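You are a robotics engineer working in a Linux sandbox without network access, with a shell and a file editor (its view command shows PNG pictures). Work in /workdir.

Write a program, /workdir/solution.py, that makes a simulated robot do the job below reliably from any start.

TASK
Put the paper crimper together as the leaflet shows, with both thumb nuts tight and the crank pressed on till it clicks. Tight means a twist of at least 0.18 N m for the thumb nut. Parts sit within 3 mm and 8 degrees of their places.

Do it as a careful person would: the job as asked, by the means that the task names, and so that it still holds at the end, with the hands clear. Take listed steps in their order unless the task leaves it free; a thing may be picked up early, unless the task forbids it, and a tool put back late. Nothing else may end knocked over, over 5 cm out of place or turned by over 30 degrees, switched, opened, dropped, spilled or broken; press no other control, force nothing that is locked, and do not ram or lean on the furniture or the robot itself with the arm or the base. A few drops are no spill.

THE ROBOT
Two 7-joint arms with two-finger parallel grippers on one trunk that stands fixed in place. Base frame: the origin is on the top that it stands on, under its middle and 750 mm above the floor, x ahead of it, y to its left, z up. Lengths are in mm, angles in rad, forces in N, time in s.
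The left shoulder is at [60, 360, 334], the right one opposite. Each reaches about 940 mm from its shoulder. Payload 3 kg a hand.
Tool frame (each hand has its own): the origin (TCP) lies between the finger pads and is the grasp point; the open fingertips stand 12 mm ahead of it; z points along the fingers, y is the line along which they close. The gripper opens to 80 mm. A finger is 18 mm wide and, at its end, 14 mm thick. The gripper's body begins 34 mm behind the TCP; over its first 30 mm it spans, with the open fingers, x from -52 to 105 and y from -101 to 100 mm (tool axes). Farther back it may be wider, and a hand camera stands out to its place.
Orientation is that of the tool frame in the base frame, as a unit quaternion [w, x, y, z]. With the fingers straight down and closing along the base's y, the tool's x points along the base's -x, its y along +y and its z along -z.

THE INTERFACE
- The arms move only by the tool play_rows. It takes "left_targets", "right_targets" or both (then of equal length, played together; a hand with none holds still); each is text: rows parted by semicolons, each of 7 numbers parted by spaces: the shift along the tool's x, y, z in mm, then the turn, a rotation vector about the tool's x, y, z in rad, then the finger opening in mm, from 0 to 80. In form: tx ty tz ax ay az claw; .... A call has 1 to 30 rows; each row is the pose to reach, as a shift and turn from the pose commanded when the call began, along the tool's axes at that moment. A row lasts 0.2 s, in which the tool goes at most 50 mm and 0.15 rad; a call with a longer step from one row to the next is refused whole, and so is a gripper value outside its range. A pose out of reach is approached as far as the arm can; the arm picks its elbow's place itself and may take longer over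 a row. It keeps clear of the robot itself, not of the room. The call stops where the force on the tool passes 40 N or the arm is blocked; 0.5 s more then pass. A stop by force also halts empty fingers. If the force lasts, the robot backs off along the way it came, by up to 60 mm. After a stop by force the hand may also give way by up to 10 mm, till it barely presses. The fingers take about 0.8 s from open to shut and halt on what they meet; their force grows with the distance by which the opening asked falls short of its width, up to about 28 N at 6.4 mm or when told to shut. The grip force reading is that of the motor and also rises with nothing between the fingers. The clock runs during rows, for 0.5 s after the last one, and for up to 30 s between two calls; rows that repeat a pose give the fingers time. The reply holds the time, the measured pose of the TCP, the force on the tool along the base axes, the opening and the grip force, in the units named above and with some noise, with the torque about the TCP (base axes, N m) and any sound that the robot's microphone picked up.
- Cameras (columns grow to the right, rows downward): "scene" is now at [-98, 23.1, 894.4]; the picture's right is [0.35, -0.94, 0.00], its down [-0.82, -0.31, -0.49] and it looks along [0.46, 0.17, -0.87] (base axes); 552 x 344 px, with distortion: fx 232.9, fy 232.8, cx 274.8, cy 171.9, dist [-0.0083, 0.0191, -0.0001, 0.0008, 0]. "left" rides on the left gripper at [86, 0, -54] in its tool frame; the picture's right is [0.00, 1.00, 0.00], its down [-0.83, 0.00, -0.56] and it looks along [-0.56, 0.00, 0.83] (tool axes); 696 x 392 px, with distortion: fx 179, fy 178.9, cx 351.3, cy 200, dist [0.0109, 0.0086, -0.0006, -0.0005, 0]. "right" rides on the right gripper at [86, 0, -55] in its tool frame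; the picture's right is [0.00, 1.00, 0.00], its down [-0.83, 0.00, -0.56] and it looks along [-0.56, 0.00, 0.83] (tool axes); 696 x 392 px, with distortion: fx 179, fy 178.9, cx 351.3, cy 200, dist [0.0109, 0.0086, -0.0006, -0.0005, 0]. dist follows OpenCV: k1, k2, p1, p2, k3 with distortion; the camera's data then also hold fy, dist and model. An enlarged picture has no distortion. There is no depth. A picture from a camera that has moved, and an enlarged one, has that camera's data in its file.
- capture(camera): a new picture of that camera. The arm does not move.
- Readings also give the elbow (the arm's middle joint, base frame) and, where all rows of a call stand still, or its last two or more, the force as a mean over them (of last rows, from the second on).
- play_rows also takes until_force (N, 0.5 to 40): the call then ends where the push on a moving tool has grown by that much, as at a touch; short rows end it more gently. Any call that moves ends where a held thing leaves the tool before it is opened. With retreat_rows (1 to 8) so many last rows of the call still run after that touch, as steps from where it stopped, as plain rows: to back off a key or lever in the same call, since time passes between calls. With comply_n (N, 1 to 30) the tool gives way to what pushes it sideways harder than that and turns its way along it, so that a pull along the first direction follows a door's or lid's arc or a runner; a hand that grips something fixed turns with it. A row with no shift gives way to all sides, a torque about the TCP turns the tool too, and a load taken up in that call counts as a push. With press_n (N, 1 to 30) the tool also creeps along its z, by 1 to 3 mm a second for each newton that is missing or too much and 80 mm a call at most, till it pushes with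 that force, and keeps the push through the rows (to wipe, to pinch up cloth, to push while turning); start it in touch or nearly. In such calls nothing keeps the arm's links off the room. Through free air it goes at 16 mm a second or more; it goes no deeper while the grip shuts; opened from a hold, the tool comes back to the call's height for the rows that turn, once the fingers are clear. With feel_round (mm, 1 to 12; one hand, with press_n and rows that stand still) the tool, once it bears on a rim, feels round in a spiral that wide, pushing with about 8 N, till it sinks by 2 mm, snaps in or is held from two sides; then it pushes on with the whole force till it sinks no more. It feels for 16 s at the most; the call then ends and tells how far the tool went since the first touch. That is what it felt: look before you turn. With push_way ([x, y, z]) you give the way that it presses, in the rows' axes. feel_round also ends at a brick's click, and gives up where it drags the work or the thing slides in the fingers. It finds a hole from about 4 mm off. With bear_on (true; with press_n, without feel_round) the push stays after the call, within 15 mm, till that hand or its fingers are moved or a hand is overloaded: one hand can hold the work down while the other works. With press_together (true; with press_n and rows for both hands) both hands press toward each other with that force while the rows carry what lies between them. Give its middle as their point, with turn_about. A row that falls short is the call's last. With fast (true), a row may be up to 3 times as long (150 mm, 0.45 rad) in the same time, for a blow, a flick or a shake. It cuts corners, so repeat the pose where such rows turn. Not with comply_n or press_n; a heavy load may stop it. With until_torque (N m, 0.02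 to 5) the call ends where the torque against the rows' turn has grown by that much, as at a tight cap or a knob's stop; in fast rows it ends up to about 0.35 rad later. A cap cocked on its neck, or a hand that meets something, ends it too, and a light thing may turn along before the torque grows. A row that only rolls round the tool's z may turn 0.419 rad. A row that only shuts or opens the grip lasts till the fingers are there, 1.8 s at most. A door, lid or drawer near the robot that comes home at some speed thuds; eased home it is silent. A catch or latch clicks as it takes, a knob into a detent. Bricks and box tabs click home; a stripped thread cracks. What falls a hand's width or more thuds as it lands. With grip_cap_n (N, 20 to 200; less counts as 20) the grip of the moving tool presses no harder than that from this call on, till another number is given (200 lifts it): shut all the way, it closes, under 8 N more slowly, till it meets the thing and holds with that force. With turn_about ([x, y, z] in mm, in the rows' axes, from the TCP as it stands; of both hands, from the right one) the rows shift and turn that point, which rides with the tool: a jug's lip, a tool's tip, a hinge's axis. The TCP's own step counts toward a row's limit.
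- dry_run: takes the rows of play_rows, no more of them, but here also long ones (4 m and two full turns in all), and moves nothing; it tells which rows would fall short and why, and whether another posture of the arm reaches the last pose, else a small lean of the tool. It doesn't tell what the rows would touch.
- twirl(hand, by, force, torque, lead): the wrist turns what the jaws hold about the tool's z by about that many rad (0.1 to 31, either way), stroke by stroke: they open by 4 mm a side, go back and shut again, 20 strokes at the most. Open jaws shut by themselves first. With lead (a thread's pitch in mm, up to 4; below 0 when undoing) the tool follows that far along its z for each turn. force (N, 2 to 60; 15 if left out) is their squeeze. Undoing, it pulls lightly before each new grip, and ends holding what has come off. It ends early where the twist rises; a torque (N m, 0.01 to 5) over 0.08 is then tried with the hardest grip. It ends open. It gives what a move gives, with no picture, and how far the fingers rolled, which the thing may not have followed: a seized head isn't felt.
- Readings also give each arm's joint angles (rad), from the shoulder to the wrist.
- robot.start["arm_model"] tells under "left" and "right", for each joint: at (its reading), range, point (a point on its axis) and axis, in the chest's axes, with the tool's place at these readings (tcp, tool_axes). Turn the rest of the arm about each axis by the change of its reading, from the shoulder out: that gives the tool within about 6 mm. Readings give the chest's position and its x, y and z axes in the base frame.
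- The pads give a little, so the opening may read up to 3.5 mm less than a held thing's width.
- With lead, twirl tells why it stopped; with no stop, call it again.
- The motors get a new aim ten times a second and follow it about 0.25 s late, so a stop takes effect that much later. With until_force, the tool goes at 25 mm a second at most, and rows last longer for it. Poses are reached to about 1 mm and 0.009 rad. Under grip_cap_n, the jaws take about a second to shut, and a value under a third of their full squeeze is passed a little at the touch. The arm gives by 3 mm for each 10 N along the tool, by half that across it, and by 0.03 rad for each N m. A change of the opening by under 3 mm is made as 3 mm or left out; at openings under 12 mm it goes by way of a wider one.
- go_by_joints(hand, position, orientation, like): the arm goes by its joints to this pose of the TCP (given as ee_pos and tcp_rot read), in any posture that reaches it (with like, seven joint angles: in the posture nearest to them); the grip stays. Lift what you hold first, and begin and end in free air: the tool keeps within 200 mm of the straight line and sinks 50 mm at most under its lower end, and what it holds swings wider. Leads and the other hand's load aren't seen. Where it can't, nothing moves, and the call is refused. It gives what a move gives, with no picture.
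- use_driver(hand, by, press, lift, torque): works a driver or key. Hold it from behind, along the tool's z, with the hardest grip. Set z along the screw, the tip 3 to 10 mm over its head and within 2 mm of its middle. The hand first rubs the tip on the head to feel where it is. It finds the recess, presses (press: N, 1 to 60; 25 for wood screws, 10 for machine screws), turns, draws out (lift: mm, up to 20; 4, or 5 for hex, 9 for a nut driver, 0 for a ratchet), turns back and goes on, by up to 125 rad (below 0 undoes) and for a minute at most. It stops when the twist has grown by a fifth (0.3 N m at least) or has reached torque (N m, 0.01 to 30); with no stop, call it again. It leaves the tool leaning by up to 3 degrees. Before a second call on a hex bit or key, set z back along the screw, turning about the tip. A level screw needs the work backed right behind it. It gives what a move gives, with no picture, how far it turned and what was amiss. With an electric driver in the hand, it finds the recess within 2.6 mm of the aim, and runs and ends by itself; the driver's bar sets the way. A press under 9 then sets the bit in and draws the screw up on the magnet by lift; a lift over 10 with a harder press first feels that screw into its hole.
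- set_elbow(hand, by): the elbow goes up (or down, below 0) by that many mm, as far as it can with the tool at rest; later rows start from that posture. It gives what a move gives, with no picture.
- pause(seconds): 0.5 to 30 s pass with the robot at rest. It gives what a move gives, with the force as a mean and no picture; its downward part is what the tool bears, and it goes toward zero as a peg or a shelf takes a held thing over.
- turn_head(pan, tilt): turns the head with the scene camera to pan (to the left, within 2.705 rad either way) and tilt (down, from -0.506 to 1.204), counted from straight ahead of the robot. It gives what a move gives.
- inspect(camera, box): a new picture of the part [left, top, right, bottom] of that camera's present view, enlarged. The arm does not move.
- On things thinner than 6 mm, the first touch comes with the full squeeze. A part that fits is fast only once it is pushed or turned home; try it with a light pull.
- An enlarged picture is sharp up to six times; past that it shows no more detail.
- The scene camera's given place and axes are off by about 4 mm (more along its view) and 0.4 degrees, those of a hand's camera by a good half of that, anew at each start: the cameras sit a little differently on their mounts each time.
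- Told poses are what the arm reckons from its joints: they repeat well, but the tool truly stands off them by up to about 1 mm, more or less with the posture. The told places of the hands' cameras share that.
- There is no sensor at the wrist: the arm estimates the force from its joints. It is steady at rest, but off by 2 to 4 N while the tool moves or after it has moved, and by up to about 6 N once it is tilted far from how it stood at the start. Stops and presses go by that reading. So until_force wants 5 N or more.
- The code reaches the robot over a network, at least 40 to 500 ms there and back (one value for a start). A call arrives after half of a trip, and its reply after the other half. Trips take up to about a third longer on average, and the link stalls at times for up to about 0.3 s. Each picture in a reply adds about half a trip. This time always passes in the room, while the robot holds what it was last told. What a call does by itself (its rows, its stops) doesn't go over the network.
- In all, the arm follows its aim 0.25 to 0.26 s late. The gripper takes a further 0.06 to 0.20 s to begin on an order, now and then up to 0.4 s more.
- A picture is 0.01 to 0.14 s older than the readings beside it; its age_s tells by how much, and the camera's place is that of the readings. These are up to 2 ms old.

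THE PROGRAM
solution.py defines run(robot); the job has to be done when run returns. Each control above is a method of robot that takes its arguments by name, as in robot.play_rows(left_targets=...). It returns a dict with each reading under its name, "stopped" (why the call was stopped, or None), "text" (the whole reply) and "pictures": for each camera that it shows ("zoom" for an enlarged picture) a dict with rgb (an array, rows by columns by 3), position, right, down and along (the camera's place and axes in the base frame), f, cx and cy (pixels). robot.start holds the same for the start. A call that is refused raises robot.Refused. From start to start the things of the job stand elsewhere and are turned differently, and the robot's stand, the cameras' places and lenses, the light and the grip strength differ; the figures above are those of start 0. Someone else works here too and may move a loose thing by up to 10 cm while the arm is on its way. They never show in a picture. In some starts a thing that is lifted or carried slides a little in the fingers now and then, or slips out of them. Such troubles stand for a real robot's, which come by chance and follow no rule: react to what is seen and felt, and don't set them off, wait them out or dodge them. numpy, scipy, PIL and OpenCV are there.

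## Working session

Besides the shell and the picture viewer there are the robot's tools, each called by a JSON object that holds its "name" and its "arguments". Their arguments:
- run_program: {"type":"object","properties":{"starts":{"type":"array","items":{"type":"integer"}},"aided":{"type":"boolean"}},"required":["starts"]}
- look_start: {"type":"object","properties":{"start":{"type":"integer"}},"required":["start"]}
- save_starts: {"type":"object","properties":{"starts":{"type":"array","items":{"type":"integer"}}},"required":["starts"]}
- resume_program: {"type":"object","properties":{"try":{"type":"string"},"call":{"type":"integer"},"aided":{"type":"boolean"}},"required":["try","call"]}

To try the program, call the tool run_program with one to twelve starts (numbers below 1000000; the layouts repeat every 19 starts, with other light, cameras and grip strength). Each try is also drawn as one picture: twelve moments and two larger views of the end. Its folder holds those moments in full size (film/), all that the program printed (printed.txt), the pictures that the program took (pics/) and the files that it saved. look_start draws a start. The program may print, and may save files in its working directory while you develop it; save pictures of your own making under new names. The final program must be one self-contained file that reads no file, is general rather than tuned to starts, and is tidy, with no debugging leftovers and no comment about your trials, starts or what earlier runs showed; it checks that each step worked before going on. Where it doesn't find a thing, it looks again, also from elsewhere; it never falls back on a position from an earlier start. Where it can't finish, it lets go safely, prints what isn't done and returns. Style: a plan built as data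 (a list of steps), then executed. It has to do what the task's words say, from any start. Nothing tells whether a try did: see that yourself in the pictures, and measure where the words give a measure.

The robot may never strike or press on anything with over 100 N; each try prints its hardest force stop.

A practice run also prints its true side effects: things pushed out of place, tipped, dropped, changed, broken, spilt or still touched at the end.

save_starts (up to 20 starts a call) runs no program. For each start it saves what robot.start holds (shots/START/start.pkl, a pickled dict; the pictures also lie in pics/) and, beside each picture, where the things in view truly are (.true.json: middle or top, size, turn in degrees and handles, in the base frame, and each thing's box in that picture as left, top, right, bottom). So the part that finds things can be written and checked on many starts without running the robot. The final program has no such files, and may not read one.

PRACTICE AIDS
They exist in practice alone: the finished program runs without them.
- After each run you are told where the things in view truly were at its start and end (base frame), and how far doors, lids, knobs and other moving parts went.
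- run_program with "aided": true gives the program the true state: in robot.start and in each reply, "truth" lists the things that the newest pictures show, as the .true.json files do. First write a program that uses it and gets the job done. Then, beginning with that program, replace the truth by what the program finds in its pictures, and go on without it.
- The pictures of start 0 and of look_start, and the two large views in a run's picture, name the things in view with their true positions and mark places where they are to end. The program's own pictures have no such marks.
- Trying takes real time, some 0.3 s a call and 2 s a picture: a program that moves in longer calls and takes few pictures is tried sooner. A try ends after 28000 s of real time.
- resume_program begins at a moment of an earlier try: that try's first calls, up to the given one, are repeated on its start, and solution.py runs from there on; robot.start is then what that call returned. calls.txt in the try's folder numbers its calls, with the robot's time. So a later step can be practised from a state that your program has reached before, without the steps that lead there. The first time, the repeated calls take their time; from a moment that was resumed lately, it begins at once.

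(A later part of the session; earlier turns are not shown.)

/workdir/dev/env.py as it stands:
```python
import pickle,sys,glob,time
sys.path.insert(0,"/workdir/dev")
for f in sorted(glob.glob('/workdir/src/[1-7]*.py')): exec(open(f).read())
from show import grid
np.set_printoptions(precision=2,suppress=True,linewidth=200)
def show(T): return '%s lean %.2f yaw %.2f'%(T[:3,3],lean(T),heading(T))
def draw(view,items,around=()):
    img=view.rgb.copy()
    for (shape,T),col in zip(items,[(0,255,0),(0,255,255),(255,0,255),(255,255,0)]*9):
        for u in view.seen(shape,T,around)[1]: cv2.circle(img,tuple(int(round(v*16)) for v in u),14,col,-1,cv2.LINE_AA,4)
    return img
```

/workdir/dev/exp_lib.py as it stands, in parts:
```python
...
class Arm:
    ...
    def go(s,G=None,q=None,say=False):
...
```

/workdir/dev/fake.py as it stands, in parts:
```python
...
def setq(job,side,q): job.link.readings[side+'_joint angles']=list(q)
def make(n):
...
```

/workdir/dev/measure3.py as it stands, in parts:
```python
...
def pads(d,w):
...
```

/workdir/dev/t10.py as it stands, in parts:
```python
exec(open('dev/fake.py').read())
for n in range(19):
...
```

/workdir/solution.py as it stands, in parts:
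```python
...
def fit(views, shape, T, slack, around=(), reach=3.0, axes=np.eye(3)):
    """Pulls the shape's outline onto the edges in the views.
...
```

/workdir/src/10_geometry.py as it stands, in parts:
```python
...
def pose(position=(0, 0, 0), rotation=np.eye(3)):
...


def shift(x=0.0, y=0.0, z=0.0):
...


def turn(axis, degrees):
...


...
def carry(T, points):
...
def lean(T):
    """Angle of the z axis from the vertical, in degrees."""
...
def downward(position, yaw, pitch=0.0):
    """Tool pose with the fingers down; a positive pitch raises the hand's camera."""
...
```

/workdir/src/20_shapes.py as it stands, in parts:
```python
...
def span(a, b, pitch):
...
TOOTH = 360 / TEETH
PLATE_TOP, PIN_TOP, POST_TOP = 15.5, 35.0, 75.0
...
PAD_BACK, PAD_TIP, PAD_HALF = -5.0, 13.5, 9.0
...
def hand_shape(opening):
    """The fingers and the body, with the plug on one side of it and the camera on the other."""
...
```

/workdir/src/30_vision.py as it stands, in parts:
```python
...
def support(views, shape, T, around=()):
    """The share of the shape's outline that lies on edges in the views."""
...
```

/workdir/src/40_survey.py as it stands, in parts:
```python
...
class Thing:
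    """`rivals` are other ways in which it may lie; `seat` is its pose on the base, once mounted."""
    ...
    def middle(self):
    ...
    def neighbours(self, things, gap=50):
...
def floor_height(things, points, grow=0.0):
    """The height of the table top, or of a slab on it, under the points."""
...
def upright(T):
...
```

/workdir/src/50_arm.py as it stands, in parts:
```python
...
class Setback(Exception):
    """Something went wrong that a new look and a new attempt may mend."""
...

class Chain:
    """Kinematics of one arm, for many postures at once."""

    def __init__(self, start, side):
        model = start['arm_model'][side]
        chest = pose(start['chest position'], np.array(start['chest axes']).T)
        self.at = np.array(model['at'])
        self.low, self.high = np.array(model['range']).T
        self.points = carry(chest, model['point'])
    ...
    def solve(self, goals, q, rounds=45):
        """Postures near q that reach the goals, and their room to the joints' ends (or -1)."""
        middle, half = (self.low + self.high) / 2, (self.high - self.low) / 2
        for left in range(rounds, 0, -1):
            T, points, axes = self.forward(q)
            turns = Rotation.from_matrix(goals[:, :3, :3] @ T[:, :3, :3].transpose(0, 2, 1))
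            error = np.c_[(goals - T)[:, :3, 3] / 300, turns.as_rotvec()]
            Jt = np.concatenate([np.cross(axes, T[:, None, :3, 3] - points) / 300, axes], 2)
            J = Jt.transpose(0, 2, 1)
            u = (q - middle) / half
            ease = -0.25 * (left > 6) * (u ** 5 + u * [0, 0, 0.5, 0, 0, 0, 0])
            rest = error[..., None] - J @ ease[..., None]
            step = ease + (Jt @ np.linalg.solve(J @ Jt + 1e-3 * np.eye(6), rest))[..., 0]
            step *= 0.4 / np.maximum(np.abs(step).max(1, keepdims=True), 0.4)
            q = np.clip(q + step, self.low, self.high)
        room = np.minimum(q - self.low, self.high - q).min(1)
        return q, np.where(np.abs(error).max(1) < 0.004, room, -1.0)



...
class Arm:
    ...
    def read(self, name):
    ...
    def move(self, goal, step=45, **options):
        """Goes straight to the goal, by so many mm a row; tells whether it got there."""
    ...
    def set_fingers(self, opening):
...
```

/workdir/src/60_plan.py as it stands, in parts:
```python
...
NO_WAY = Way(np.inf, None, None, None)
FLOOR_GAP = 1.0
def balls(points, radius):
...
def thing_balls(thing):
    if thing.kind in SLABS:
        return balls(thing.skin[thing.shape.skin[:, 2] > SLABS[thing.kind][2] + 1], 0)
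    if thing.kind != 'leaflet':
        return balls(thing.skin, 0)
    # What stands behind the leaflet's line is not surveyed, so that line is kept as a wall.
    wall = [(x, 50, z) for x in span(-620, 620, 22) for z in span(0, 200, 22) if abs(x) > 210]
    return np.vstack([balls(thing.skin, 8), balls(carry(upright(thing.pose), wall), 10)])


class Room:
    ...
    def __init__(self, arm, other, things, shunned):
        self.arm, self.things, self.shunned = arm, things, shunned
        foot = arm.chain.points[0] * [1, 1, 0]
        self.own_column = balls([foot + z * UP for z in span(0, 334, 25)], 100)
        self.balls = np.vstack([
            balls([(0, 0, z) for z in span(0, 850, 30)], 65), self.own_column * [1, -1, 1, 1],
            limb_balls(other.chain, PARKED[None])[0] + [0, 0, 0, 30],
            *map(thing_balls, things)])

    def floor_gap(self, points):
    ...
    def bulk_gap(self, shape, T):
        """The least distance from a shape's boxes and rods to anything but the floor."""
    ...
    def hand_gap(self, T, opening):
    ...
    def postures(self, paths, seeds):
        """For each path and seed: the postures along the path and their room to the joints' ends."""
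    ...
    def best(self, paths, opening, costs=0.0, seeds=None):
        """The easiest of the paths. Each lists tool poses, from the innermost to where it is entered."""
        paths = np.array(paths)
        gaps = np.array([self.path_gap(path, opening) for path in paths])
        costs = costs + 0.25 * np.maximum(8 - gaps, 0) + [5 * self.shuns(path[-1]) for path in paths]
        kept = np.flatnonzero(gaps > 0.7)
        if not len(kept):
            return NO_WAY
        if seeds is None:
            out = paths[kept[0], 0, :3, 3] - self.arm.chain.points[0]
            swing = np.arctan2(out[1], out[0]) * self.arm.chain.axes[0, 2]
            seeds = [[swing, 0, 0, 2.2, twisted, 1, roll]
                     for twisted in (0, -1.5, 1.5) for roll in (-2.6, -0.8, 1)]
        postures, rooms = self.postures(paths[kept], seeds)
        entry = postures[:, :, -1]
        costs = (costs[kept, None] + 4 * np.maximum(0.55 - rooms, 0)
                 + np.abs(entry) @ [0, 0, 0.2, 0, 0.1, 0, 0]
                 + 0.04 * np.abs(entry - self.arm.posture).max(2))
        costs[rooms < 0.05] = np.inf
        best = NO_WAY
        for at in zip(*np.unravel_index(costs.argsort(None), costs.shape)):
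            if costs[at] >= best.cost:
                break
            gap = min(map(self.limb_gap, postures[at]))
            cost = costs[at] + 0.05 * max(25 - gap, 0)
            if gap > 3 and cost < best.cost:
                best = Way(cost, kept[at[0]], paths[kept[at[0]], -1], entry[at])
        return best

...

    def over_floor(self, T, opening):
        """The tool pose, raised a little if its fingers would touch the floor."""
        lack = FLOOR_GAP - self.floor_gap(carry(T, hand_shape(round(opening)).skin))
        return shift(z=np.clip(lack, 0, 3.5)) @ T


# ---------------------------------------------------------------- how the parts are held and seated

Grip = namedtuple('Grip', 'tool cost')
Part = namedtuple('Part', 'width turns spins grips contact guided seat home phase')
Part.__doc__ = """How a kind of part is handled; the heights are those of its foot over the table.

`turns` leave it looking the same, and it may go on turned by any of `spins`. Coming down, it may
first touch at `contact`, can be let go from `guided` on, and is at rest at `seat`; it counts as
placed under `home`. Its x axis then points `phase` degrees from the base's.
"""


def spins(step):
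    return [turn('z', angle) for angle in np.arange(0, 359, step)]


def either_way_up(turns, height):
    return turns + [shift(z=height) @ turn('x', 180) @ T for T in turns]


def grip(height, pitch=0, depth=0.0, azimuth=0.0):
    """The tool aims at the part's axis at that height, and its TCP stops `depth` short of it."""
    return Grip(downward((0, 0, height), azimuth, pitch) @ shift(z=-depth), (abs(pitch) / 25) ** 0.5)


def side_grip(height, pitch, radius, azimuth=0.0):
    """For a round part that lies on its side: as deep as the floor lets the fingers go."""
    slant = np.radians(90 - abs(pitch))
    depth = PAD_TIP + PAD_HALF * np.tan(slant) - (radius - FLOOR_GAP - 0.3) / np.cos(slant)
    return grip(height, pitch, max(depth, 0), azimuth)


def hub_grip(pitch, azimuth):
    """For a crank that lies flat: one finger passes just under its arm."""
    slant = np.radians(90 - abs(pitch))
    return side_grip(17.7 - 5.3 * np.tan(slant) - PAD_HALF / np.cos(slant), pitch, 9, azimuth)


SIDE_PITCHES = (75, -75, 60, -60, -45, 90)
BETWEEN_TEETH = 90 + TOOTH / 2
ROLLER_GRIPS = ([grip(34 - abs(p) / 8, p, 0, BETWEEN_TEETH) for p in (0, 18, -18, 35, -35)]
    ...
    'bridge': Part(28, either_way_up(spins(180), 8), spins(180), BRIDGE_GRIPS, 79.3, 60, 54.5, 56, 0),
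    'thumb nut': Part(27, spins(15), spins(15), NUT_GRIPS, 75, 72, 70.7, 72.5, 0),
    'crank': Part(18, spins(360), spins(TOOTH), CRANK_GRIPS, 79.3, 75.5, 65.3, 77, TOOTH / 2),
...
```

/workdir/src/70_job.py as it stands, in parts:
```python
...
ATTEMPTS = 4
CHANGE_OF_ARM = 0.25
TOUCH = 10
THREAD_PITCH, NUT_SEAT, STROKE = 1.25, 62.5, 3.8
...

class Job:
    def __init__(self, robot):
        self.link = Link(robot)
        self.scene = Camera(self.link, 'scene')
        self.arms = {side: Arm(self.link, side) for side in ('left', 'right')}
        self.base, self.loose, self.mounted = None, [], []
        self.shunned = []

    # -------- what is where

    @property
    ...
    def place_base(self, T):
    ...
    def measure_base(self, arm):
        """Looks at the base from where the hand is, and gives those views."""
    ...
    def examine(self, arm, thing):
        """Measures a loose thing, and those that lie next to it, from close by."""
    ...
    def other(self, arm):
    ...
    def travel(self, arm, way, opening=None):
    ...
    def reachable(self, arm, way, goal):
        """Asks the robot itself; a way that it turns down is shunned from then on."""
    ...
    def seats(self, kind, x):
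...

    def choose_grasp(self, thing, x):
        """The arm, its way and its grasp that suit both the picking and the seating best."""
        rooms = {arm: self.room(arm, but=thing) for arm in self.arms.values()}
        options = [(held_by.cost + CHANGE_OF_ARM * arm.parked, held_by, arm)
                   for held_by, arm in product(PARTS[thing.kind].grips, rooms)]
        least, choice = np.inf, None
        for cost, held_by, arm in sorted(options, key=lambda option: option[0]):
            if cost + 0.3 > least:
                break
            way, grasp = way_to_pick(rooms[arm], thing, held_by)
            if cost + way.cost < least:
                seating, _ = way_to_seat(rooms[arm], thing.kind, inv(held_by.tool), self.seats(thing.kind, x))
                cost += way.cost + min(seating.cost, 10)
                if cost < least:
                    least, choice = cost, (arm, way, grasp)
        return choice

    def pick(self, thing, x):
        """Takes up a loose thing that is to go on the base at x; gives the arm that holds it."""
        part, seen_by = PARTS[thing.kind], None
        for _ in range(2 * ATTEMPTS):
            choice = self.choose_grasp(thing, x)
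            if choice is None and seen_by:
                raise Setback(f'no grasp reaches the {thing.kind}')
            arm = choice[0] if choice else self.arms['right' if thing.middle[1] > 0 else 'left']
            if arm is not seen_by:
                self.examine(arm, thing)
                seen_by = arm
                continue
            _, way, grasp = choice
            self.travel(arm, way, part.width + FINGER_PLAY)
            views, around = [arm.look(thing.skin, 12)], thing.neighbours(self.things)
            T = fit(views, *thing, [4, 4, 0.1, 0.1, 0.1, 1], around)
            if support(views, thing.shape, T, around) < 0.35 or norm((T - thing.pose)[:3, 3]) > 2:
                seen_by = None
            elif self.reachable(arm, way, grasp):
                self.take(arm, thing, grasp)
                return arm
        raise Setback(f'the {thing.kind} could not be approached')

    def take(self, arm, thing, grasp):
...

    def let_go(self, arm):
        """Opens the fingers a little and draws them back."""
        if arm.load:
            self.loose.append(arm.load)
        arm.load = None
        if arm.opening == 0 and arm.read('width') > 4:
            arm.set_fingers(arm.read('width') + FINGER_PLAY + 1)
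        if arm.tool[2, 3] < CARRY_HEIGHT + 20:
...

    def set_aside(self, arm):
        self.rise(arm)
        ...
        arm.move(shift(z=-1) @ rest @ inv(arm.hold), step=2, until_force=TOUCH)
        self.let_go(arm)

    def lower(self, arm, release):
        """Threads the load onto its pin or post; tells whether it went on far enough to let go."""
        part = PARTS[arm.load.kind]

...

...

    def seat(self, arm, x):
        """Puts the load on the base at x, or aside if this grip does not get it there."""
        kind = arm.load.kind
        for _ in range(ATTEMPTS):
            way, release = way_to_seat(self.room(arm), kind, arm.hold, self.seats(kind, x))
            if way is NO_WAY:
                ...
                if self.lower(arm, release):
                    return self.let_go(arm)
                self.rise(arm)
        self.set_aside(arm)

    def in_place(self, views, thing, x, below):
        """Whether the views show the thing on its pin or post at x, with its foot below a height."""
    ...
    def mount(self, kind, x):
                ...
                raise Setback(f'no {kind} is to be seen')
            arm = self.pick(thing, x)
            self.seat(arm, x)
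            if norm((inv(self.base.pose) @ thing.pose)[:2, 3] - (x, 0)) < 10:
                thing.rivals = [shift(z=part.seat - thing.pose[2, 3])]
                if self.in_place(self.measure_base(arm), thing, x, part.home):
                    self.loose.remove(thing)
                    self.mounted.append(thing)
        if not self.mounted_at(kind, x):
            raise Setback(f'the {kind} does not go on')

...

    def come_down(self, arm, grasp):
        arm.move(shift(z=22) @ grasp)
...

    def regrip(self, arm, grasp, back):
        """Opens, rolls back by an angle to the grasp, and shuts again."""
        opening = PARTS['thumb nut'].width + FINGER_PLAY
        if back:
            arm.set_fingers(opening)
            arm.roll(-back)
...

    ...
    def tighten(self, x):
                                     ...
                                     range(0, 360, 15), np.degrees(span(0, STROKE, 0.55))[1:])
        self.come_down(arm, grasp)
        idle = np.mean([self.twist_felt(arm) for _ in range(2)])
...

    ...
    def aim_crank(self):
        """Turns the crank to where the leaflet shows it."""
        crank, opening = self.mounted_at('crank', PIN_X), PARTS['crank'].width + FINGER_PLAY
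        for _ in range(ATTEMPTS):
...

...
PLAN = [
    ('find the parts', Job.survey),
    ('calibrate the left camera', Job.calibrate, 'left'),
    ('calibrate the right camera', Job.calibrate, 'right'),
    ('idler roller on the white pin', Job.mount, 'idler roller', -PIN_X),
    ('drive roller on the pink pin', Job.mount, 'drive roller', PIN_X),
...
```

View /workdir/dev/m1.png

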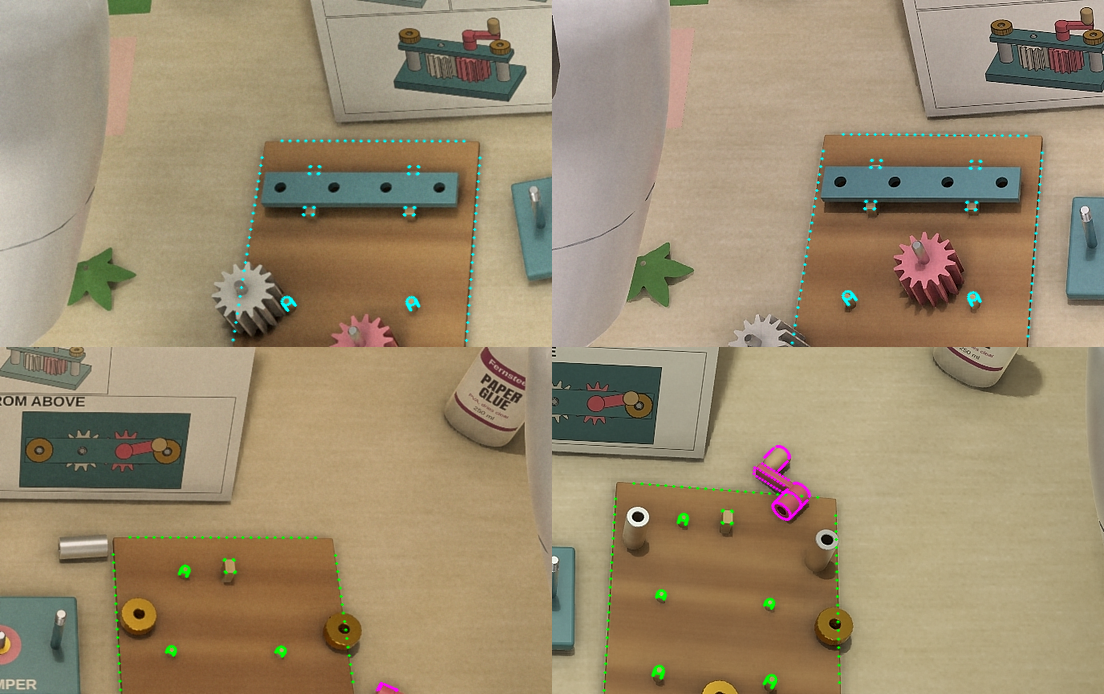

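```bash
cd /workdir && python3 - <<'EOF'
s=open('src/60_plan.py').read()
s=s.replace("balls(thing.skin, 8), balls(carry(upright(thing.pose), wall), 10)","balls(thing.skin, 3), balls(carry(upright(thing.pose), wall), 10)").replace("wall = [(x, 50, z)","wall = [(x, 56, z)")
s=s.replace("span(0, 334, 25)], 100)","span(0, 334, 25)], 96)")
a=s.index("# ---------------------------------------------------------------- how the parts")
s=s[:a]+'''# ---------------------------------------------------------------- how the parts are held and seated

Grip = namedtuple('Grip', 'tool width cost cant')
Grip.__doc__ = """The tool's pose in the part's frame, and the part's width between the fingers.

With a `cant` the hand comes leaning toward one finger, and the part rights itself between the pads.
"""
Part = namedtuple('Part', 'turns spins grips contact guided seat home phase')
Part.__doc__ = """How a kind of part is handled; the heights are those of its foot over the table.

`turns` leave it looking the same, and it may go on turned by any of `spins`. Coming down, it may
first touch at `contact`, can be let go from `guided` on, and is at rest at `seat`; it counts as
placed under `home`. Its x axis then points `phase` degrees from the base's.
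"""


def spins(step):
    return [turn('z', angle) for angle in np.arange(0, 359, step)]


def either_way_up(turns, height):
    return turns + [shift(z=height) @ turn('x', 180) @ T for T in turns]


def grip(point, width, pitch=0, depth=0.0, azimuth=0.0, cant=0, cost=0.0):
    """The tool aims at a point of the part, and its TCP stops `depth` short of it."""
    return Grip(downward(point, azimuth, pitch) @ shift(z=-depth), width,
                cost + (abs(pitch) / 25) ** 0.5 + abs(cant) / 10, cant)


def floor_depth(slant, radius):
    """How short the TCP must stop of a lying cylinder's axis for the fingers to clear the floor."""
    slant = np.radians(slant)
    return max(PAD_TIP + PAD_HALF * np.tan(slant) - (radius - FLOOR_GAP - 0.3) / np.cos(slant), 0)


def side_grip(point, radius, pitch, azimuth=0.0, cost=0.0):
    """Across a cylinder that lies on its side."""
    return grip(point, 2 * radius, pitch, floor_depth(90 - abs(pitch), radius), azimuth, cost=cost)


def end_grip(height, length, radius, slant, azimuth=0.0):
    """On the two ends of a cylinder that lies on its side: good for moving it elsewhere."""
    tool = shift(z=height) @ turn('z', azimuth) @ turn('y', 90) @ downward((0, 0, 0), 90, slant)
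    depth = floor_depth(abs(slant), radius)
    return Grip(tool @ shift(z=-depth), length, 1.5 + abs(slant) / 40, 0)


def crank_grips(pitch, azimuth):
    """On the knob and on the hub of a crank that lies flat; one finger just clears its arm."""
    slant = np.radians(90 - abs(pitch))
    knob = 28 + (PAD_TIP - floor_depth(90 - abs(pitch), 8)) * np.sin(slant) + PAD_HALF * np.cos(slant)
    hub = 17.7 - 5.3 * np.tan(slant) - PAD_HALF / np.cos(slant)
    return [side_grip((35.2, 0, knob), 8, pitch, azimuth),
            side_grip((0, 0, hub), 9, pitch, azimuth, cost=0.3)]


SIDE_PITCHES = (75, -75, 60, -60, -45, 90)
BETWEEN_TEETH = 90 + TOOTH / 2
ROLLER_GRIPS = ([grip((0, 0, 34 - abs(p) / 8), 46, p, 0, BETWEEN_TEETH, cant)
                 for p in (0, 18, -18, 30, -30) for cant in (0, 10, -10)]
                + [side_grip((0, 0, 22), 23, p, BETWEEN_TEETH) for p in SIDE_PITCHES])
SLEEVE_GRIPS = ([grip((0, 0, 33 - abs(p) / 8), 18, p) for p in (0, 25, -25)]
                + [side_grip((0, 0, 24), 9, p) for p in SIDE_PITCHES]
                + [end_grip(19.5, 39, 9, slant) for slant in (0, 25, -15)])
BRIDGE_GRIPS = [grip((0, 0, 4), 28, p, 10.5, cant=cant) for p in (0, 15, -15) for cant in (0, 10, -10)]
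NUT_GRIPS = [grip((0, 0, 9.5), 27, p, 7.5) for p in (0, 18, -18, 35, -35, *SIDE_PITCHES)]
CRANK_GRIPS = ([grip((0, 0, 24), 18, azimuth=a) for a in (0, 180)]
               + [held_by for p in SIDE_PITCHES for a in (90, -90) for held_by in crank_grips(p, a)]
               + [end_grip(13, 26, 9, slant, a) for slant in (0, 25, -15) for a in (90, -90)])
END_FOR_END = [np.eye(4), shift(z=26) @ turn('x', 180)]

PARTS = {
    'idler roller': Part(spins(TOOTH), spins(TOOTH), ROLLER_GRIPS, 35, 27, 16.1, 17.5, 0),
    'drive roller': Part(spins(TOOTH), spins(TOOTH), ROLLER_GRIPS, 52.1, 27, 16.1, 17.5, TOOTH / 2),
    'sleeve': Part(either_way_up(spins(15), 39), spins(15), SLEEVE_GRIPS, 75, 60, 15.5, 17, 0),
    'bridge': Part(either_way_up(spins(180), 8), spins(180), BRIDGE_GRIPS, 79.3, 60, 54.5, 56, 0),
    'thumb nut': Part(spins(15), spins(15), NUT_GRIPS, 75, 72, 70.7, 72.5, 0),
    'crank': Part(spins(360), spins(TOOTH), CRANK_GRIPS, 79.3, 75.5, 65.3, 77, TOOTH / 2),
}
FINGER_PLAY = 9
CARRY_HEIGHT = 100


def way_to_pick(room, thing, held_by):
    """The way to take a thing with a grip, the tool's pose at the grasp, and the thing's."""
    opening = held_by.width + FINGER_PLAY
    places = [thing.pose @ T for T in PARTS[thing.kind].turns]
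    places = [T for T in places if (T @ held_by.tool)[2, 2] < -0.5 and abs((T @ held_by.tool)[2, 1]) < 0.3]
    grasps = [room.over_floor(T @ held_by.tool @ turn('x', held_by.cant), opening) for T in places]
    paths = [[T, shift(z=35) @ T, shift(z=CARRY_HEIGHT) @ T, T @ shift(z=-35), T @ shift(z=-95)]
             for T in grasps]
    raised = [(G - T @ held_by.tool)[2, 3] for G, T in zip(grasps, places)]
    way = room.best(paths, opening, 0.3 * np.array(raised)) if paths else NO_WAY
    return (way, None, None) if way is NO_WAY else (way, grasps[way.index], places[way.index])


def way_to_seat(room, kind, hold, width, seats):
    """The way to lower a held part onto one of its seats, and the part's pose when it is let go."""
    part, opening, tool = PARTS[kind], width + FINGER_PLAY, inv(hold)
    releases, paths = [], []
    for seat in seats:
        for drop in span(0, part.guided - part.seat, 3):
            if room.hand_gap(shift(z=drop) @ seat @ tool, opening) > 1.5:
                break
        releases.append(shift(z=drop) @ seat)
        T, rise = releases[-1] @ tool, CARRY_HEIGHT - releases[-1][2, 3]
        paths.append([T, T @ shift(z=-25), shift(z=rise / 2) @ T, shift(z=rise) @ T])
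    drops = np.array([release[2, 3] - part.seat for release in releases])
    way = room.best(paths, opening, 0.03 * drops)
    return way, None if way is NO_WAY else releases[way.index]


def resting_places(room, thing, attitudes):
    """Poses of a thing on the freest spots, for each attitude turned every way."""
    spots = np.array([(x, y, 0) for x in span(170, 350, 15) for y in span(-260, 260, 15)])
    spots[:, 2] = floor_height(room.things, spots, -thing.shape.radius - 5)
    spots = spots[(spots[:, 2] == floor_height(room.things, spots, thing.shape.radius + 5))
                  & (spots[:, 2] < PLATE_TOP)]
    freedom = (cdist(spots, room.balls[:, :3]) - room.balls[:, 3]).min(1)
    for _ in range(4):
        spot = spots[freedom.argmax()]
        freedom[norm(spots - spot, axis=1) < 60] = -1
        for R in (spin @ pose(rotation=T[:3, :3]) for T in attitudes for spin in spins(45)):
            foot = np.r_[carry(R, thing.shape.middle)[:2], carry(R, thing.shape.skin)[:, 2].min() - 0.5]
            if room.bulk_gap(thing.shape, pose(spot - foot) @ R) > 5:
                yield pose(spot - foot) @ R


def way_to_look(room, point, rolls, height=100):
    """The way to hover over a point with room for the rolls, in degrees, of the hand."""
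    pitches = np.repeat([0, 20, -20], 12)
    hovers = [downward(point, 30 * k, pitch) @ shift(z=-height) for k, pitch in enumerate(pitches)]
    paths = [[T @ turn('z', roll) for roll in (*rolls[::-1], 0)] for T in hovers]
    return room.best(paths, 70, np.abs(pitches) / 20)
'''
s=s.replace('''def end_grip(height, length, radius, slant, azimuth=0.0):''','''def end_grip(height, length, radius, slant, azimuth=0.0, facing=90):''').replace("downward((0, 0, 0), 90, slant)","downward((0, 0, 0), facing, slant)")
s=s.replace('''               + [end_grip(13, 26, 9, slant, a) for slant in (0, 25, -15) for a in (90, -90)])
END_FOR_END = [np.eye(4), shift(z=26) @ turn('x', 180)]
''','''               + [end_grip(13, 26, 9, *how) for how in product((0, 25, -15), (90, -90), (90, -90))])
''')
open('src/60_plan.py','w').write(s)

s=open('src/70_job.py').read()
a=s.index("    def choose_grasp"); b=s.index("    def let_go")
s=s[:a]+'''    def choose_grasp(self, thing, x):
        """The grasp that suits both the picking and the seating at x best, or None.

        A grasp with which the thing cannot be seated will do for moving it to a better spot.
        """
        rooms = {arm: self.room(arm, but=thing) for arm in self.arms.values()}
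        options = [(held_by.cost + CHANGE_OF_ARM * arm.parked, held_by, arm)
                   for held_by, arm in product(PARTS[thing.kind].grips, rooms)]
        choice = None
        for cost, held_by, arm in sorted(options, key=lambda option: option[0]):
            least = choice.cost if choice else np.inf
            if cost + 0.3 > least:
                break
            way, tool, place = way_to_pick(rooms[arm], thing, held_by)
            if cost + way.cost < least:
                seating, _ = way_to_seat(rooms[arm], thing.kind, inv(held_by.tool), held_by.width,
                                         self.seats(thing.kind, x))
                cost += way.cost + min(seating.cost, DETOUR)
                if cost < least:
                    choice = Grasp(cost, arm, way, held_by, tool, place, seating.cost < DETOUR)
        return choice

    def pick(self, thing, x):
        """Takes up a loose thing that is to go on the base at x, and gives the grasp."""
        seen_by = None
        for _ in range(2 * ATTEMPTS):
            grasp = self.choose_grasp(thing, x)
            if grasp is None and seen_by:
                raise Setback(f'no grasp reaches the {thing.kind}')
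            arm = grasp.arm if grasp else self.arms['right' if thing.middle[1] > 0 else 'left']
            if arm is not seen_by:
                self.examine(arm, thing)
                seen_by = arm
                continue
            self.travel(arm, grasp.way, grasp.grip.width + FINGER_PLAY)
            views, around = [arm.look(thing.skin, 12)], thing.neighbours(self.things)
            T = fit(views, *thing, [4, 4, 0.1, 0.1, 0.1, 1], around)
            if support(views, thing.shape, T, around) < 0.35 or norm((T - thing.pose)[:3, 3]) > 2:
                seen_by = None
            elif self.reachable(arm, grasp.way, grasp.tool):
                self.take(thing, grasp)
                return grasp
        raise Setback(f'the {thing.kind} could not be approached')

    def close_in(self, arm, tool, free):
        """Advances along the fingers to a pose; the last mm, from `free` on, by touch."""
        arm.move(tool @ shift(z=-free))
        arm.move(tool, step=4.5, until_force=TOUCH)
        if norm((arm.tool - tool)[:3, 3]) > 2.5:
            raise Setback('the fingers met something on their way')

    def take(self, thing, grasp):
        arm, uncant = grasp.arm, turn('x', -grasp.grip.cant)
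        self.close_in(arm, grasp.tool, 55)
        if not -4 < arm.set_fingers(0) - grasp.grip.width < 2.5 + abs(grasp.grip.cant):
            raise Setback(f'the fingers did not close on the {thing.kind}')
        self.loose.remove(thing)
        arm.load, arm.taken_from = thing, grasp.place
        arm.hold = inv(arm.tool @ uncant) @ grasp.place
        arm.hold[1, 3] = inv(grasp.grip.tool)[1, 3]
        arm.move(shift(z=20) @ arm.aim, step=8)
        self.rise(arm)

'''+s[b:]
a=s.index("    def set_aside"); b=s.index("    def lower")
s=s[:a]+'''    def set_aside(self, arm, x=None):
        """Puts the load on a free spot, if it can on one from which it will go on the base at x."""
        self.rise(arm)
        thing, room = arm.load, self.room(arm)
        standing = [] if thing.kind == 'crank' else [np.eye(4)]
        rests = list(resting_places(room, thing, standing + [arm.taken_from]))
        paths = [[T, T @ shift(z=-25), shift(z=CARRY_HEIGHT) @ T] for T in np.array(rests) @ inv(arm.hold)]
        costs, judged = np.array([lean(rest) / 30 for rest in rests]), set()
        for _ in range(10):
            way = room.best(paths, arm.read('width') + FINGER_PLAY, costs)
            if way is NO_WAY or x is None or way.index in judged:
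                break
            judged.add(way.index)
            then = self.choose_grasp(Thing(thing.kind, rests[way.index]), x)
            costs[way.index] += then.cost if then and then.direct else 20
            if then and then.direct and then.cost < DETOUR:
                break
        self.travel(arm, way)
        rest = paths[way.index][0]
        arm.move(shift(z=25) @ rest, step=15)
        arm.move(shift(z=-1) @ rest, step=2, until_force=TOUCH)
        self.let_go(arm)

'''+s[b:]
s=s.replace('''        """Puts the load on the base at x, or aside if this grip does not get it there."""
        kind = arm.load.kind''','''        """Puts the load on the base at x; tells whether this grip got it there."""
        kind, width = arm.load.kind, arm.read('width') + 1''')
s=s.replace("way_to_seat(self.room(arm), kind, arm.hold, ","way_to_seat(self.room(arm), kind, arm.hold, width, ")
s=s.replace('''                    return self.let_go(arm)
                self.rise(arm)
        self.set_aside(arm)
''','''                    self.let_go(arm)
                    return True
                self.rise(arm)
        return False
''')
s=s.replace('''            arm = self.pick(thing, x)
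            self.seat(arm, x)
            if norm((inv(self.base.pose) @ thing.pose)[:2, 3] - (x, 0)) < 10:
                thing.rivals = [shift(z=part.seat - thing.pose[2, 3])]
                if self.in_place(self.measure_base(arm), thing, x, part.home):
                    self.loose.remove(thing)
                    self.mounted.append(thing)
''','''            grasp = self.pick(thing, x)
            if not (grasp.direct and self.seat(grasp.arm, x)):
                self.set_aside(grasp.arm, x)
                continue
            thing.rivals = [shift(z=part.seat - thing.pose[2, 3])]
            if self.in_place(self.measure_base(grasp.arm), thing, x, part.home):
                self.loose.remove(thing)
                self.mounted.append(thing)
''')
a=s.index("    def come_down"); b=s.index("    def regrip")
s=s[:a]+s[b:]
s=s.replace("self.come_down(arm, grasp)","self.close_in(arm, grasp, 22)")
s=s.replace("PARTS['thumb nut'].width","NUT_WIDTH").replace("PARTS['crank'].width","HUB_WIDTH")
s=s.replace("CHANGE_OF_ARM = 0.25\n","CHANGE_OF_ARM, DETOUR = 0.25, 4.0\nNUT_WIDTH, HUB_WIDTH = 27, 18\n")
s=s.replace("\n\nclass Job:","\nGrasp = namedtuple('Grasp', 'cost arm way grip tool place direct')\n\n\nclass Job:")
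open('src/70_job.py','w').write(s)
EOF
cat > dev/t8.py <<'EOF'
exec(open('dev/fake.py').read())
def desc(g,kind):
    H=inv(g.grip.tool); p=-np.degrees(np.arctan2(-H[0,2],-H[2,2])); s=g.arm.side[0]
    if abs(g.grip.tool[2,1])>.9: s+=' END'
    elif abs(p)>1: s+=' p%.0f'%p
    if kind=='crank' and g.grip.tool[0,3]>30: s+=' knob'
    if g.grip.cant: s+=' c%d'%g.grip.cant
    return s+(' k%.1f'%g.way.cost if g.way.cost>.8 else '')
class Stop(Exception): pass
for n in map(int,sys.argv[1:]):
    job=make(n); out='%d'%n; t0=time.time()
    for name,act,*a in PLAN:
        if act is Job.mount:
            kind,x=a; th=min((t for t in job.loose if t.kind==kind),key=lambda t:lean(t.pose)>20); out+='|'+kind[:3]
            for rep in range(3):
                g=job.choose_grasp(th,x); rel=None
                if g is None: out+=' NONE'; break
                arm=g.arm; room=job.room(arm,but=th); setq(job,arm.side,g.way.posture); setq(job,job.other(arm).side,PARKED); out+=' '+desc(g,kind)
                look=way_to_look(job.room(arm),th.middle,())
                if look.cost>1.5: out+=' LOOK%.1f'%look.cost
                if g.direct:
                    w2,rel=way_to_seat(room,kind,inv(g.grip.tool),g.grip.width,job.seats(kind,x))
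                    out+=(' s%.1f'%w2.cost if w2.cost>1.3 else '')+(' d%.0f'%(rel[2,3]-PARTS[kind].seat) if rel[2,3]-PARTS[kind].seat>1 else ''); break
                job.loose.remove(th); arm.load=th; arm.hold=inv(g.grip.tool); arm.taken_from=g.place; job.link.readings[arm.side+'_width']=g.grip.width
                job.rise=lambda a:None
                def tr(arm,way): raise Stop(way)
                job.travel=tr; t1=time.time()
                try: job.set_aside(arm,x)
                except Stop as e: w=e.args[0]
                arm.load=None; job.loose.append(th)
                if w is NO_WAY: out+=' NOREST'; break
                th.pose=shift(z=-CARRY_HEIGHT)@w.goal@arm.hold; out+=' ->%s(%.0fs)'%(th.middle[:2].round(),time.time()-t1)
            if rel is None: rel=job.seats(kind,x)[0]
            job.loose.remove(th); th.seat=inv(job.base.pose)@rel; th.seat[2,3]=62.5 if kind=='thumb nut' else PARTS[kind].seat; job.mounted.append(th); job.place_base(job.base.pose)
    print(out.replace('|idl r|','|').replace('|dri r|','|').replace('|sle l|','|').replace('|thu l|','|').replace('|bri r|','|'),'%.0fs'%(time.time()-t0),flush=True)
EOF
cat > dev/all8.sh <<'EOF'
export OMP_NUM_THREADS=1 OPENBLAS_NUM_THREADS=1; (timeout 550 python3 dev/t8.py 0 1 2 3 4 5 6 7 8 9 > /tmp/a.txt 2>&1 &  timeout 550 python3 dev/t8.py 10 11 12 13 14 15 16 17 18 > /tmp/b.txt 2>&1; wait); cat /tmp/a.txt /tmp/b.txt
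EOF
sh dev/all8.sh
```

```text
0|idl NONE|dri r c10|sle r k1.5|thu r p18|thu l p18|cra l p90 knob s1.9 17s
1|sle l s1.7|thu l s1.6|cra l p75 knob 12s
2|sle r k1.3|sle l p75 s1.8 d23|thu l p18|cra NONE 10s
3|sle l s1.4|bri r k0.9|thu r k1.4|cra l p75 k1.8 s2.2 d9 13s
4|sle r k1.1|bri r s1.3|thu l p18|cra l END ->[170.  37.](6s) r p-45 knob k1.1 19s
5|sle r k1.7|bri r s2.0|thu l p-18 k0.8|cra l p60 k1.4 s1.4 d7 10s
6|sle r k0.8|sle r k1.2|thu r k1.9 LOOK1.8|thu l p18|cra l p75 knob k0.8 13s
7|sle l s1.6|bri r s1.3|thu r k1.0|cra l p-60 knob 10s
8|idl r p-18|sle l|bri r s1.7|thu r k1.5|thu l p-18|cra l p-60 knob 11s
9|idl r p-18|sle r|sle l p75 s1.4 d5|bri r c10|thu l s1.6|cra l p75 knob k1.3 13s
10|sle r k1.6|thu r k2.5 LOOK2.3|thu l p18|cra l p-45 s1.7 d7 18s
11|sle r k1.3|sle l p60 k1.2|thu r k2.0 LOOK1.9|thu l p18|cra l p-60 k1.5 s1.6 d7 15s
12|sle r k1.8|thu r k0.9|thu l p-35|cra l p-45 knob 11s
13|sle l s1.5|sle NONE|bri r s2.0|thu l p18|cra l p-45 knob k1.1 11s
14|sle r|sle l p75 d5|thu r k1.6 LOOK1.6|cra l p-45 knob 12s
15|sle l s1.7|sle l p75 s1.8 d11|thu r k1.8|cra l p-75 knob d4 15s
16|dri r p-18 s1.7|sle r k1.3|sle r k1.5 LOOK1.5|thu l p-18 k1.6|thu l p35|cra l p75 knob k1.0 18s
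17|idl r p-30 k1.1|sle l s2.2|thu r p35 LOOK1.7|thu l p-35|cra l p75 knob 17s
18|sle r k1.5|sle l p75 d5|bri r s1.6|thu l p18|cra l p75 knob 11s
```

```bash
cd /workdir && python3 - <<'EOF'
def sub(path, old, new):
    s=open(path).read(); assert s.count(old)==1,(path,old,s.count(old)); open(path,'w').write(s.replace(old,new))
sub('src/50_arm.py','''        room = np.minimum(q - self.low, self.high - q).min(1)
''','''        room = (np.minimum(q - self.low, self.high - q) / JOINT_MARGINS).min(1)
''')
sub('src/50_arm.py','''"""Postures near q that reach the goals, and their room to the joints' ends (or -1)."""''','''"""Postures near q that reach the goals, and what share of the margins they keep (or -1)."""''')
sub('src/50_arm.py','class Chain:','JOINT_MARGINS = np.array([0.5, 0.4, 0.5, 0.25, 0.5, 0.4, 0.6])\n\n\nclass Chain:')
sub('src/60_plan.py',"4 * np.maximum(0.55 - rooms, 0)","2.5 * np.maximum(1 - rooms, 0)")
sub('src/60_plan.py',"costs[rooms < 0.05]","costs[rooms < 0.15]")
sub('src/60_plan.py',"0.3 * np.array(raised)","0.15 * np.array(raised)")
EOF
cat > dev/t9.py <<'EOF'
exec(open('dev/fake.py').read())
def why(n,kind,k=0):
    job=make(n); order=[a[0] for _,act,*a in PLAN if act is Job.mount]
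    for kk in order[:order.index(kind)]: job.loose.remove(next(t for t in job.loose if t.kind==kk))
    th=sorted([t for t in job.loose if t.kind==kind],key=lambda t:lean(t.pose)>20)[k]
    print('==',n,kind,th.middle,'x',th.pose[:3,0],'z',th.pose[:3,2],'base',job.base.pose[:2,3],'leaf',job.loose[0].pose[:2,3])
    arm=job.arms['right' if th.middle[1]>0 else 'left']
    room=job.room(arm,but=th)
    for i,g in enumerate(PARTS[kind].grips):
            op=g.width+FINGER_PLAY
            gs=[th.pose@T@g.tool for T in PARTS[kind].turns]; gs=[room.over_floor(T@turn('x',g.cant),op) for T in gs if T[2,2]<-.5 and abs(T[2,1])<.3]
            if not gs: continue
            paths=np.array([[T, shift(z=35) @ T, shift(z=CARRY_HEIGHT) @ T, T @ shift(z=-35), T @ shift(z=-95)] for T in gs])
            gaps=np.array([[room.bulk_gap(hand_shape(op),T) for T in p] for p in paths])
            out = paths[0, 0, :3, 3] - arm.chain.points[0]; swing = np.arctan2(out[1], out[0]) * arm.chain.axes[0, 2]
            qs,rooms=room.postures(paths,[[swing, 0, 0, 2.2, t, 1, r] for t in (0, -1.5, 1.5) for r in (-2.6, -0.8, 1)])
            b=(gaps.min(1)-100*(rooms.max(1)<.1)).argmax()
            print(i,'c%d w%d'%(g.cant,g.width),gs[b][:3,2],'gap',gaps[b].round().astype(int),'floor %.1f room %.2f limb %.0f'%(room.floor_gap(carry(gs[b],hand_shape(op).skin)),rooms[b].max(),min(map(room.limb_gap,qs[b,rooms[b].argmax()]))))
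for a in sys.argv[1:]:
    n,kind,*k=a.split(','); why(int(n),kind,*map(int,k))
EOF
python3 dev/t9.py "0,idler roller" 13,sleeve,1 2,crank
```

```text
== 0 idler roller [185.  380.   30.1] x [-1.   -0.07  0.  ] z [0. 0. 1.] base [254.  84.] leaf [399.38 100.44]
0 c0 w46 [-0. -0. -1.] gap [-22 -22 -22 -22 -22] floor 20.5 room 1.75 limb -29
1 c10 w46 [-0.09  0.15 -0.98] gap [-22 -21 -22 -19 -13] floor 13.5 room 1.91 limb -9
2 c-10 w46 [-0.06 -0.16 -0.98] gap [-18 -18 -18 -13  -9] floor 19.5 room 1.35 limb -32
3 c0 w46 [-0.21  0.23 -0.95] gap [-36 -36 -36 -25 -24] floor 16.2 room 0.61 limb -60
4 c10 w46 [-0.33  0.11 -0.94] gap [-30 -30 -30 -18   0] floor 15.6 room 0.56 limb -42
5 c-10 w46 [-0.08  0.34 -0.94] gap [-41 -42 -42 -47 -50] floor 11.7 room 0.64 limb -73
6 c0 w46 [-0.31 -0.02 -0.95] gap [-4 -4 -4  7 20] floor 16.2 room 1.54 limb 9
7 c10 w46 [-0.35  0.   -0.94] gap [-5 -5 -4  7 20] floor 9.6 room 1.55 limb 13
8 c-10 w46 [-0.35 -0.05 -0.94] gap [-4 -4 -3  9 20] floor 15.6 room 1.44 limb 11
9 c0 w46 [-0.34  0.37 -0.87] gap [-28 -28 -28 -23 -11] floor 20.2 room 0.92 limb -28
10 c10 w46 [-0.46  0.25 -0.85] gap [-19 -19 -19  -9  11] floor 14.1 room 0.85 limb -16
11 c-10 w46 [-0.2   0.48 -0.85] gap [-37 -38 -37 -37 -32] floor 10.3 room 1.00 limb -38
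12 c0 w46 [-0.5  -0.03 -0.87] gap [-5  9 10 20 20] floor 13.6 room 1.27 limb 27
13 c10 w46 [-0.39  0.34 -0.85] gap [-3 -3 -2  1 20] floor 7.8 room 1.91 limb 8
14 c-10 w46 [-0.52  0.02 -0.85] gap [-8  4  5 18 20] floor 7.8 room 1.39 limb 27
17 c0 w46 [-0.8   0.32 -0.5 ] gap [-10   0   0   6  20] floor 1.0 room 1.35 limb -11
19 c0 w46 [-0.48  0.52 -0.71] gap [-18 -17 -18  -7  20] floor -19.8 room 1.90 limb 15
== 13 sleeve [ 355. -100.    9.] x [-0.  0. -1.] z [-0.03  1.    0.  ] base [265. -10.] leaf [402.47 -15.15]
3 c0 w18 [ 0.24  0.27 -0.93] gap [-3  7 20 14 20] floor -2.0 room 0.98 limb 64
4 c0 w18 [ 0.24  0.27 -0.93] gap [-3  7 20 14 20] floor -2.0 room 2.76 limb 64
5 c0 w18 [ 0.21  0.51 -0.84] gap [-15   5  20   5  20] floor -10.4 room 0.97 limb 68
6 c0 w18 [ 0.21  0.51 -0.84] gap [-7  5 20  5 20] floor -1.9 room 2.48 limb 66
7 c0 w18 [ 0.2  -0.7  -0.68] gap [-8 -7 20  0 20] floor -13.0 room 0.48 limb 32
8 c0 w18 [ 0.26  0.01 -0.97] gap [-3  7 20  7 20] floor -2.1 room 1.06 limb 48
9 c0 w39 [ 0.5   0.01 -0.87] gap [ 4 11 20  4 20] floor -4.5 room 2.62 limb 21
10 c0 w39 [ 0.42  0.01 -0.91] gap [ 5 16 20  5 20] floor -1.1 room 2.48 limb 31
11 c0 w39 [ 0.5   0.01 -0.87] gap [ 4 11 20  4 20] floor -2.7 room 2.62 limb 22
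== 2 crank [285.   -77.    12.66] x [ 0.85 -0.52  0.1 ] z [-0.53 -0.84  0.09] base [315.  40.] leaf [449.71  33.33]
2 c0 w16 [ 0.18  0.09 -0.98] gap [-2 20 20 20 20] floor 1.1 room 0.57 limb -63
3 c0 w18 [ 0.18  0.09 -0.98] gap [ 4 20 20 20 20] floor -8.2 room 0.60 limb -44
8 c0 w16 [ 0.18  0.09 -0.98] gap [-2 20 20 20 20] floor 1.1 room 2.54 limb 80
9 c0 w18 [ 0.18  0.09 -0.98] gap [-2 20 20 20 20] floor -8.2 room 2.22 limb 60
10 c0 w16 [ 0.3   0.31 -0.9 ] gap [-2 20 20 20 20] floor 1.0 room 0.38 limb -112
11 c0 w18 [ 0.3   0.31 -0.9 ] gap [11 20 20 20 20] floor -6.6 room 0.43 limb -96
16 c0 w16 [ 0.3   0.31 -0.9 ] gap [-2 20 20 20 20] floor 1.0 room 2.90 limb 45
17 c0 w18 [ 0.3   0.31 -0.9 ] gap [13 20 20 20 20] floor -6.6 room 2.74 limb 50
20 c0 w16 [ 0.4   0.51 -0.76] gap [-2 20 20 17 20] floor 1.0 room 2.65 limb -17
21 c0 w18 [ 0.4   0.51 -0.76] gap [ 3 20 20 20 20] floor -7.6 room 2.85 limb 15
22 c0 w16 [ 0.04 -0.13 -0.99] gap [-2 20 20 20 20] floor 1.0 room 0.73 limb 3
23 c0 w18 [ 0.04 -0.13 -0.99] gap [-3 20 20 19 20] floor -12.4 room 0.67 limb 22
26 c0 w26 [ 0.04 -0.13 -0.99] gap [-6  4 20  8 20] floor -13.4 room 1.70 limb 45
27 c0 w26 [ 0.04 -0.13 -0.99] gap [-6  4 20  8 20] floor -13.4 room 1.68 limb 45
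30 c0 w26 [ 0.4  -0.34 -0.85] gap [ 6 13 20 20 20] floor -13.0 room 1.07 limb 37
31 c0 w26 [-0.32  0.1  -0.94] gap [-19  -3  20  -4  20] floor -11.7 room 2.98 limb 43
34 c0 w26 [-0.18  0.01 -0.98] gap [-21  -1  20  -5  20] floor -11.6 room 1.56 limb 41
35 c0 w26 [ 0.26 -0.26 -0.93] gap [ 6 11 20 19 20] floor -13.1 room 0.67 limb 50
```

```bash
cd /workdir && python3 - <<'EOF'
def sub(path, old, new):
    s=open(path).read(); assert s.count(old)==1,(path,old,s.count(old)); open(path,'w').write(s.replace(old,new))
p='src/60_plan.py'
sub(p,"'tool width cost cant')","'tool width cost cant spare', defaults=(0, 3.5))")
sub(p,"between the pads.\n","between the pads.\nThe grip still holds when the floor keeps the fingers `spare` mm higher.\n")
sub(p,"def over_floor(self, T, opening):","def over_floor(self, T, opening, most):")
sub(p,"np.clip(lack, 0, 3.5)","np.clip(lack, 0, most)")
sub(p,"room.over_floor(T @ held_by.tool @ turn('x', held_by.cant), opening) for T in places]","room.over_floor(T @ held_by.tool @ turn('x', held_by.cant), opening, held_by.spare)\n              for T in places]")
s=open(p).read()
a=s.index("def end_grip"); b=s.index("def crank_grips")
s=s[:a]+'''def flat_grips(point, width, radius, ups, closings):
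    """On two flat faces of a part that lies with one of `ups` up: good for moving it elsewhere."""
    return [Grip(pose(point) @ up @ downward((0, 0, 0), closing, slant)
                 @ shift(z=-floor_depth(abs(slant), radius)), width, 1.5 + abs(slant) / 40, spare=7.5)
            for up, closing, slant in product(ups, closings, (0, 25, -15))]


'''+s[b:]
a=s.index("ROLLER_GRIPS = "); b=s.index("PARTS = {")
s=s[:a]+'''FLAT = [turn('x', 90), turn('x', -90)]
ROLLER_GRIPS = ([grip((0, 0, 33), 46, p, min(1 + abs(p) / 5, 6), BETWEEN_TEETH, cant)
                 for p in (0, 18, -18, 27, -27, -36) for cant in (0, 10, -10)]
                + [side_grip((0, 0, 22), 23, p, BETWEEN_TEETH) for p in SIDE_PITCHES])
SLEEVE_GRIPS = ([grip((0, 0, 33 - abs(p) / 8), 18, p) for p in (0, 25, -25)]
                + [side_grip((0, 0, 24), 9, p) for p in SIDE_PITCHES]
                + flat_grips((0, 0, 19.5), 39, 9, [turn('y', 90)], [90]))
BRIDGE_GRIPS = [grip((0, 0, 4), 28, p, 10.5, cant=cant) for p in (0, 15, -15) for cant in (0, 10, -10)]
NUT_GRIPS = [grip((0, 0, 9.5), 27, p, 7.5) for p in (0, 18, -18, 35, -35, *SIDE_PITCHES)]
CRANK_GRIPS = ([grip((0, 0, 24), 18, azimuth=a) for a in (0, 180)]
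               + [held_by for p in SIDE_PITCHES for a in (90, -90) for held_by in crank_grips(p, a)]
               + flat_grips((0, 0, 13), 26, 9, FLAT, (0, 180))
               + flat_grips((35.2, 0, 33.2), 29.5, 8, FLAT, (0, 180))
               + flat_grips((16.5, 0, 22), 51, 8, FLAT, (90, -90)))

'''+s[b:]
s=s.replace("FINGER_PLAY = 9","FINGER_PLAY = 7")
open(p,'w').write(s)
p='src/70_job.py'
s=open(p).read()
s=s.replace("NUT_WIDTH + FINGER_PLAY","NUT_OPENING").replace("NUT_WIDTH, HUB_WIDTH = 27, 18","NUT_WIDTH, NUT_OPENING, HUB_WIDTH = 27, 36, 18")
s=s.replace("        opening = NUT_OPENING\n        if back:\n            arm.set_fingers(opening)","        if back:\n            arm.set_fingers(NUT_OPENING)")
s=s.replace("arm.read('width') + FINGER_PLAY + 1)","arm.read('width') + FINGER_PLAY + 2)")
open(p,'w').write(s)
EOF
sed -i "s/if abs(g.grip.tool\[2,1\])>.9: s+=' END'/if g.grip.spare>4: s+=' FLAT%d'%g.grip.width/" dev/t8.py; sed -i "s/turn('x',g.cant),op)/turn('x',g.cant),op,g.spare)/" dev/t9.py; sh dev/all8.sh
```

```text
0|idl r p-27|dri r p-18|sle r|thu r k0.9|cra l FLAT51 12s
1|sle l|thu l|cra l p-75 knob d4 13s
2|sle r|sle l p75 s1.8 d23|thu l|cra l FLAT51 10s
3|sle l|bri r k0.9|thu r|cra r FLAT29 knob ->[200.   7.](1s) r p-60 knob 11s
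4|sle r|thu l|cra l FLAT26 ->[185. -22.](3s) l p-75 knob 14s
5|sle l|thu l p-18 k0.8|cra l p60 k1.2 s1.4 d7 9s
6|sle r|sle r|thu r k1.6|cra l p75 knob 9s
7|sle l|thu r|cra l p-60 knob 8s
8|idl r p-18|sle l|thu r|thu l p-18|cra l p-60 knob 8s
9|idl r p-18|sle r|sle l p75 s1.4 d5|bri r c10|thu r p18|cra l FLAT51 15s
10|sle r|thu r p35|cra l FLAT51 16s
11|sle r|sle l p60 k1.5|thu r k1.8 LOOK1.7|cra l FLAT51 14s
12|sle l|thu r|thu l p-35|cra l p-45 knob 8s
13|sle l FLAT39 k1.4 ->[170.  67.](14s) r p-75 ->[170.  67.](15s) l FLAT39 k0.8 NOREST|thu l|cra l p-45 knob 39s
14|sle r|sle l p75 d5|thu r k0.9|cra l p-45 knob 10s
15|sle l p75 s1.8 d11|thu r|cra l p-75 knob d4 13s
16|dri r p-18|sle r|sle r k0.8|thu l k1.4|thu l p-18|cra l p75 knob k1.0 12s
17|idl r p-27|sle l p25|thu r p18|thu l p-18|cra l p75 knob 13s
18|sle r|sle l p75 d5|thu l|cra l p75 knob 10s
```

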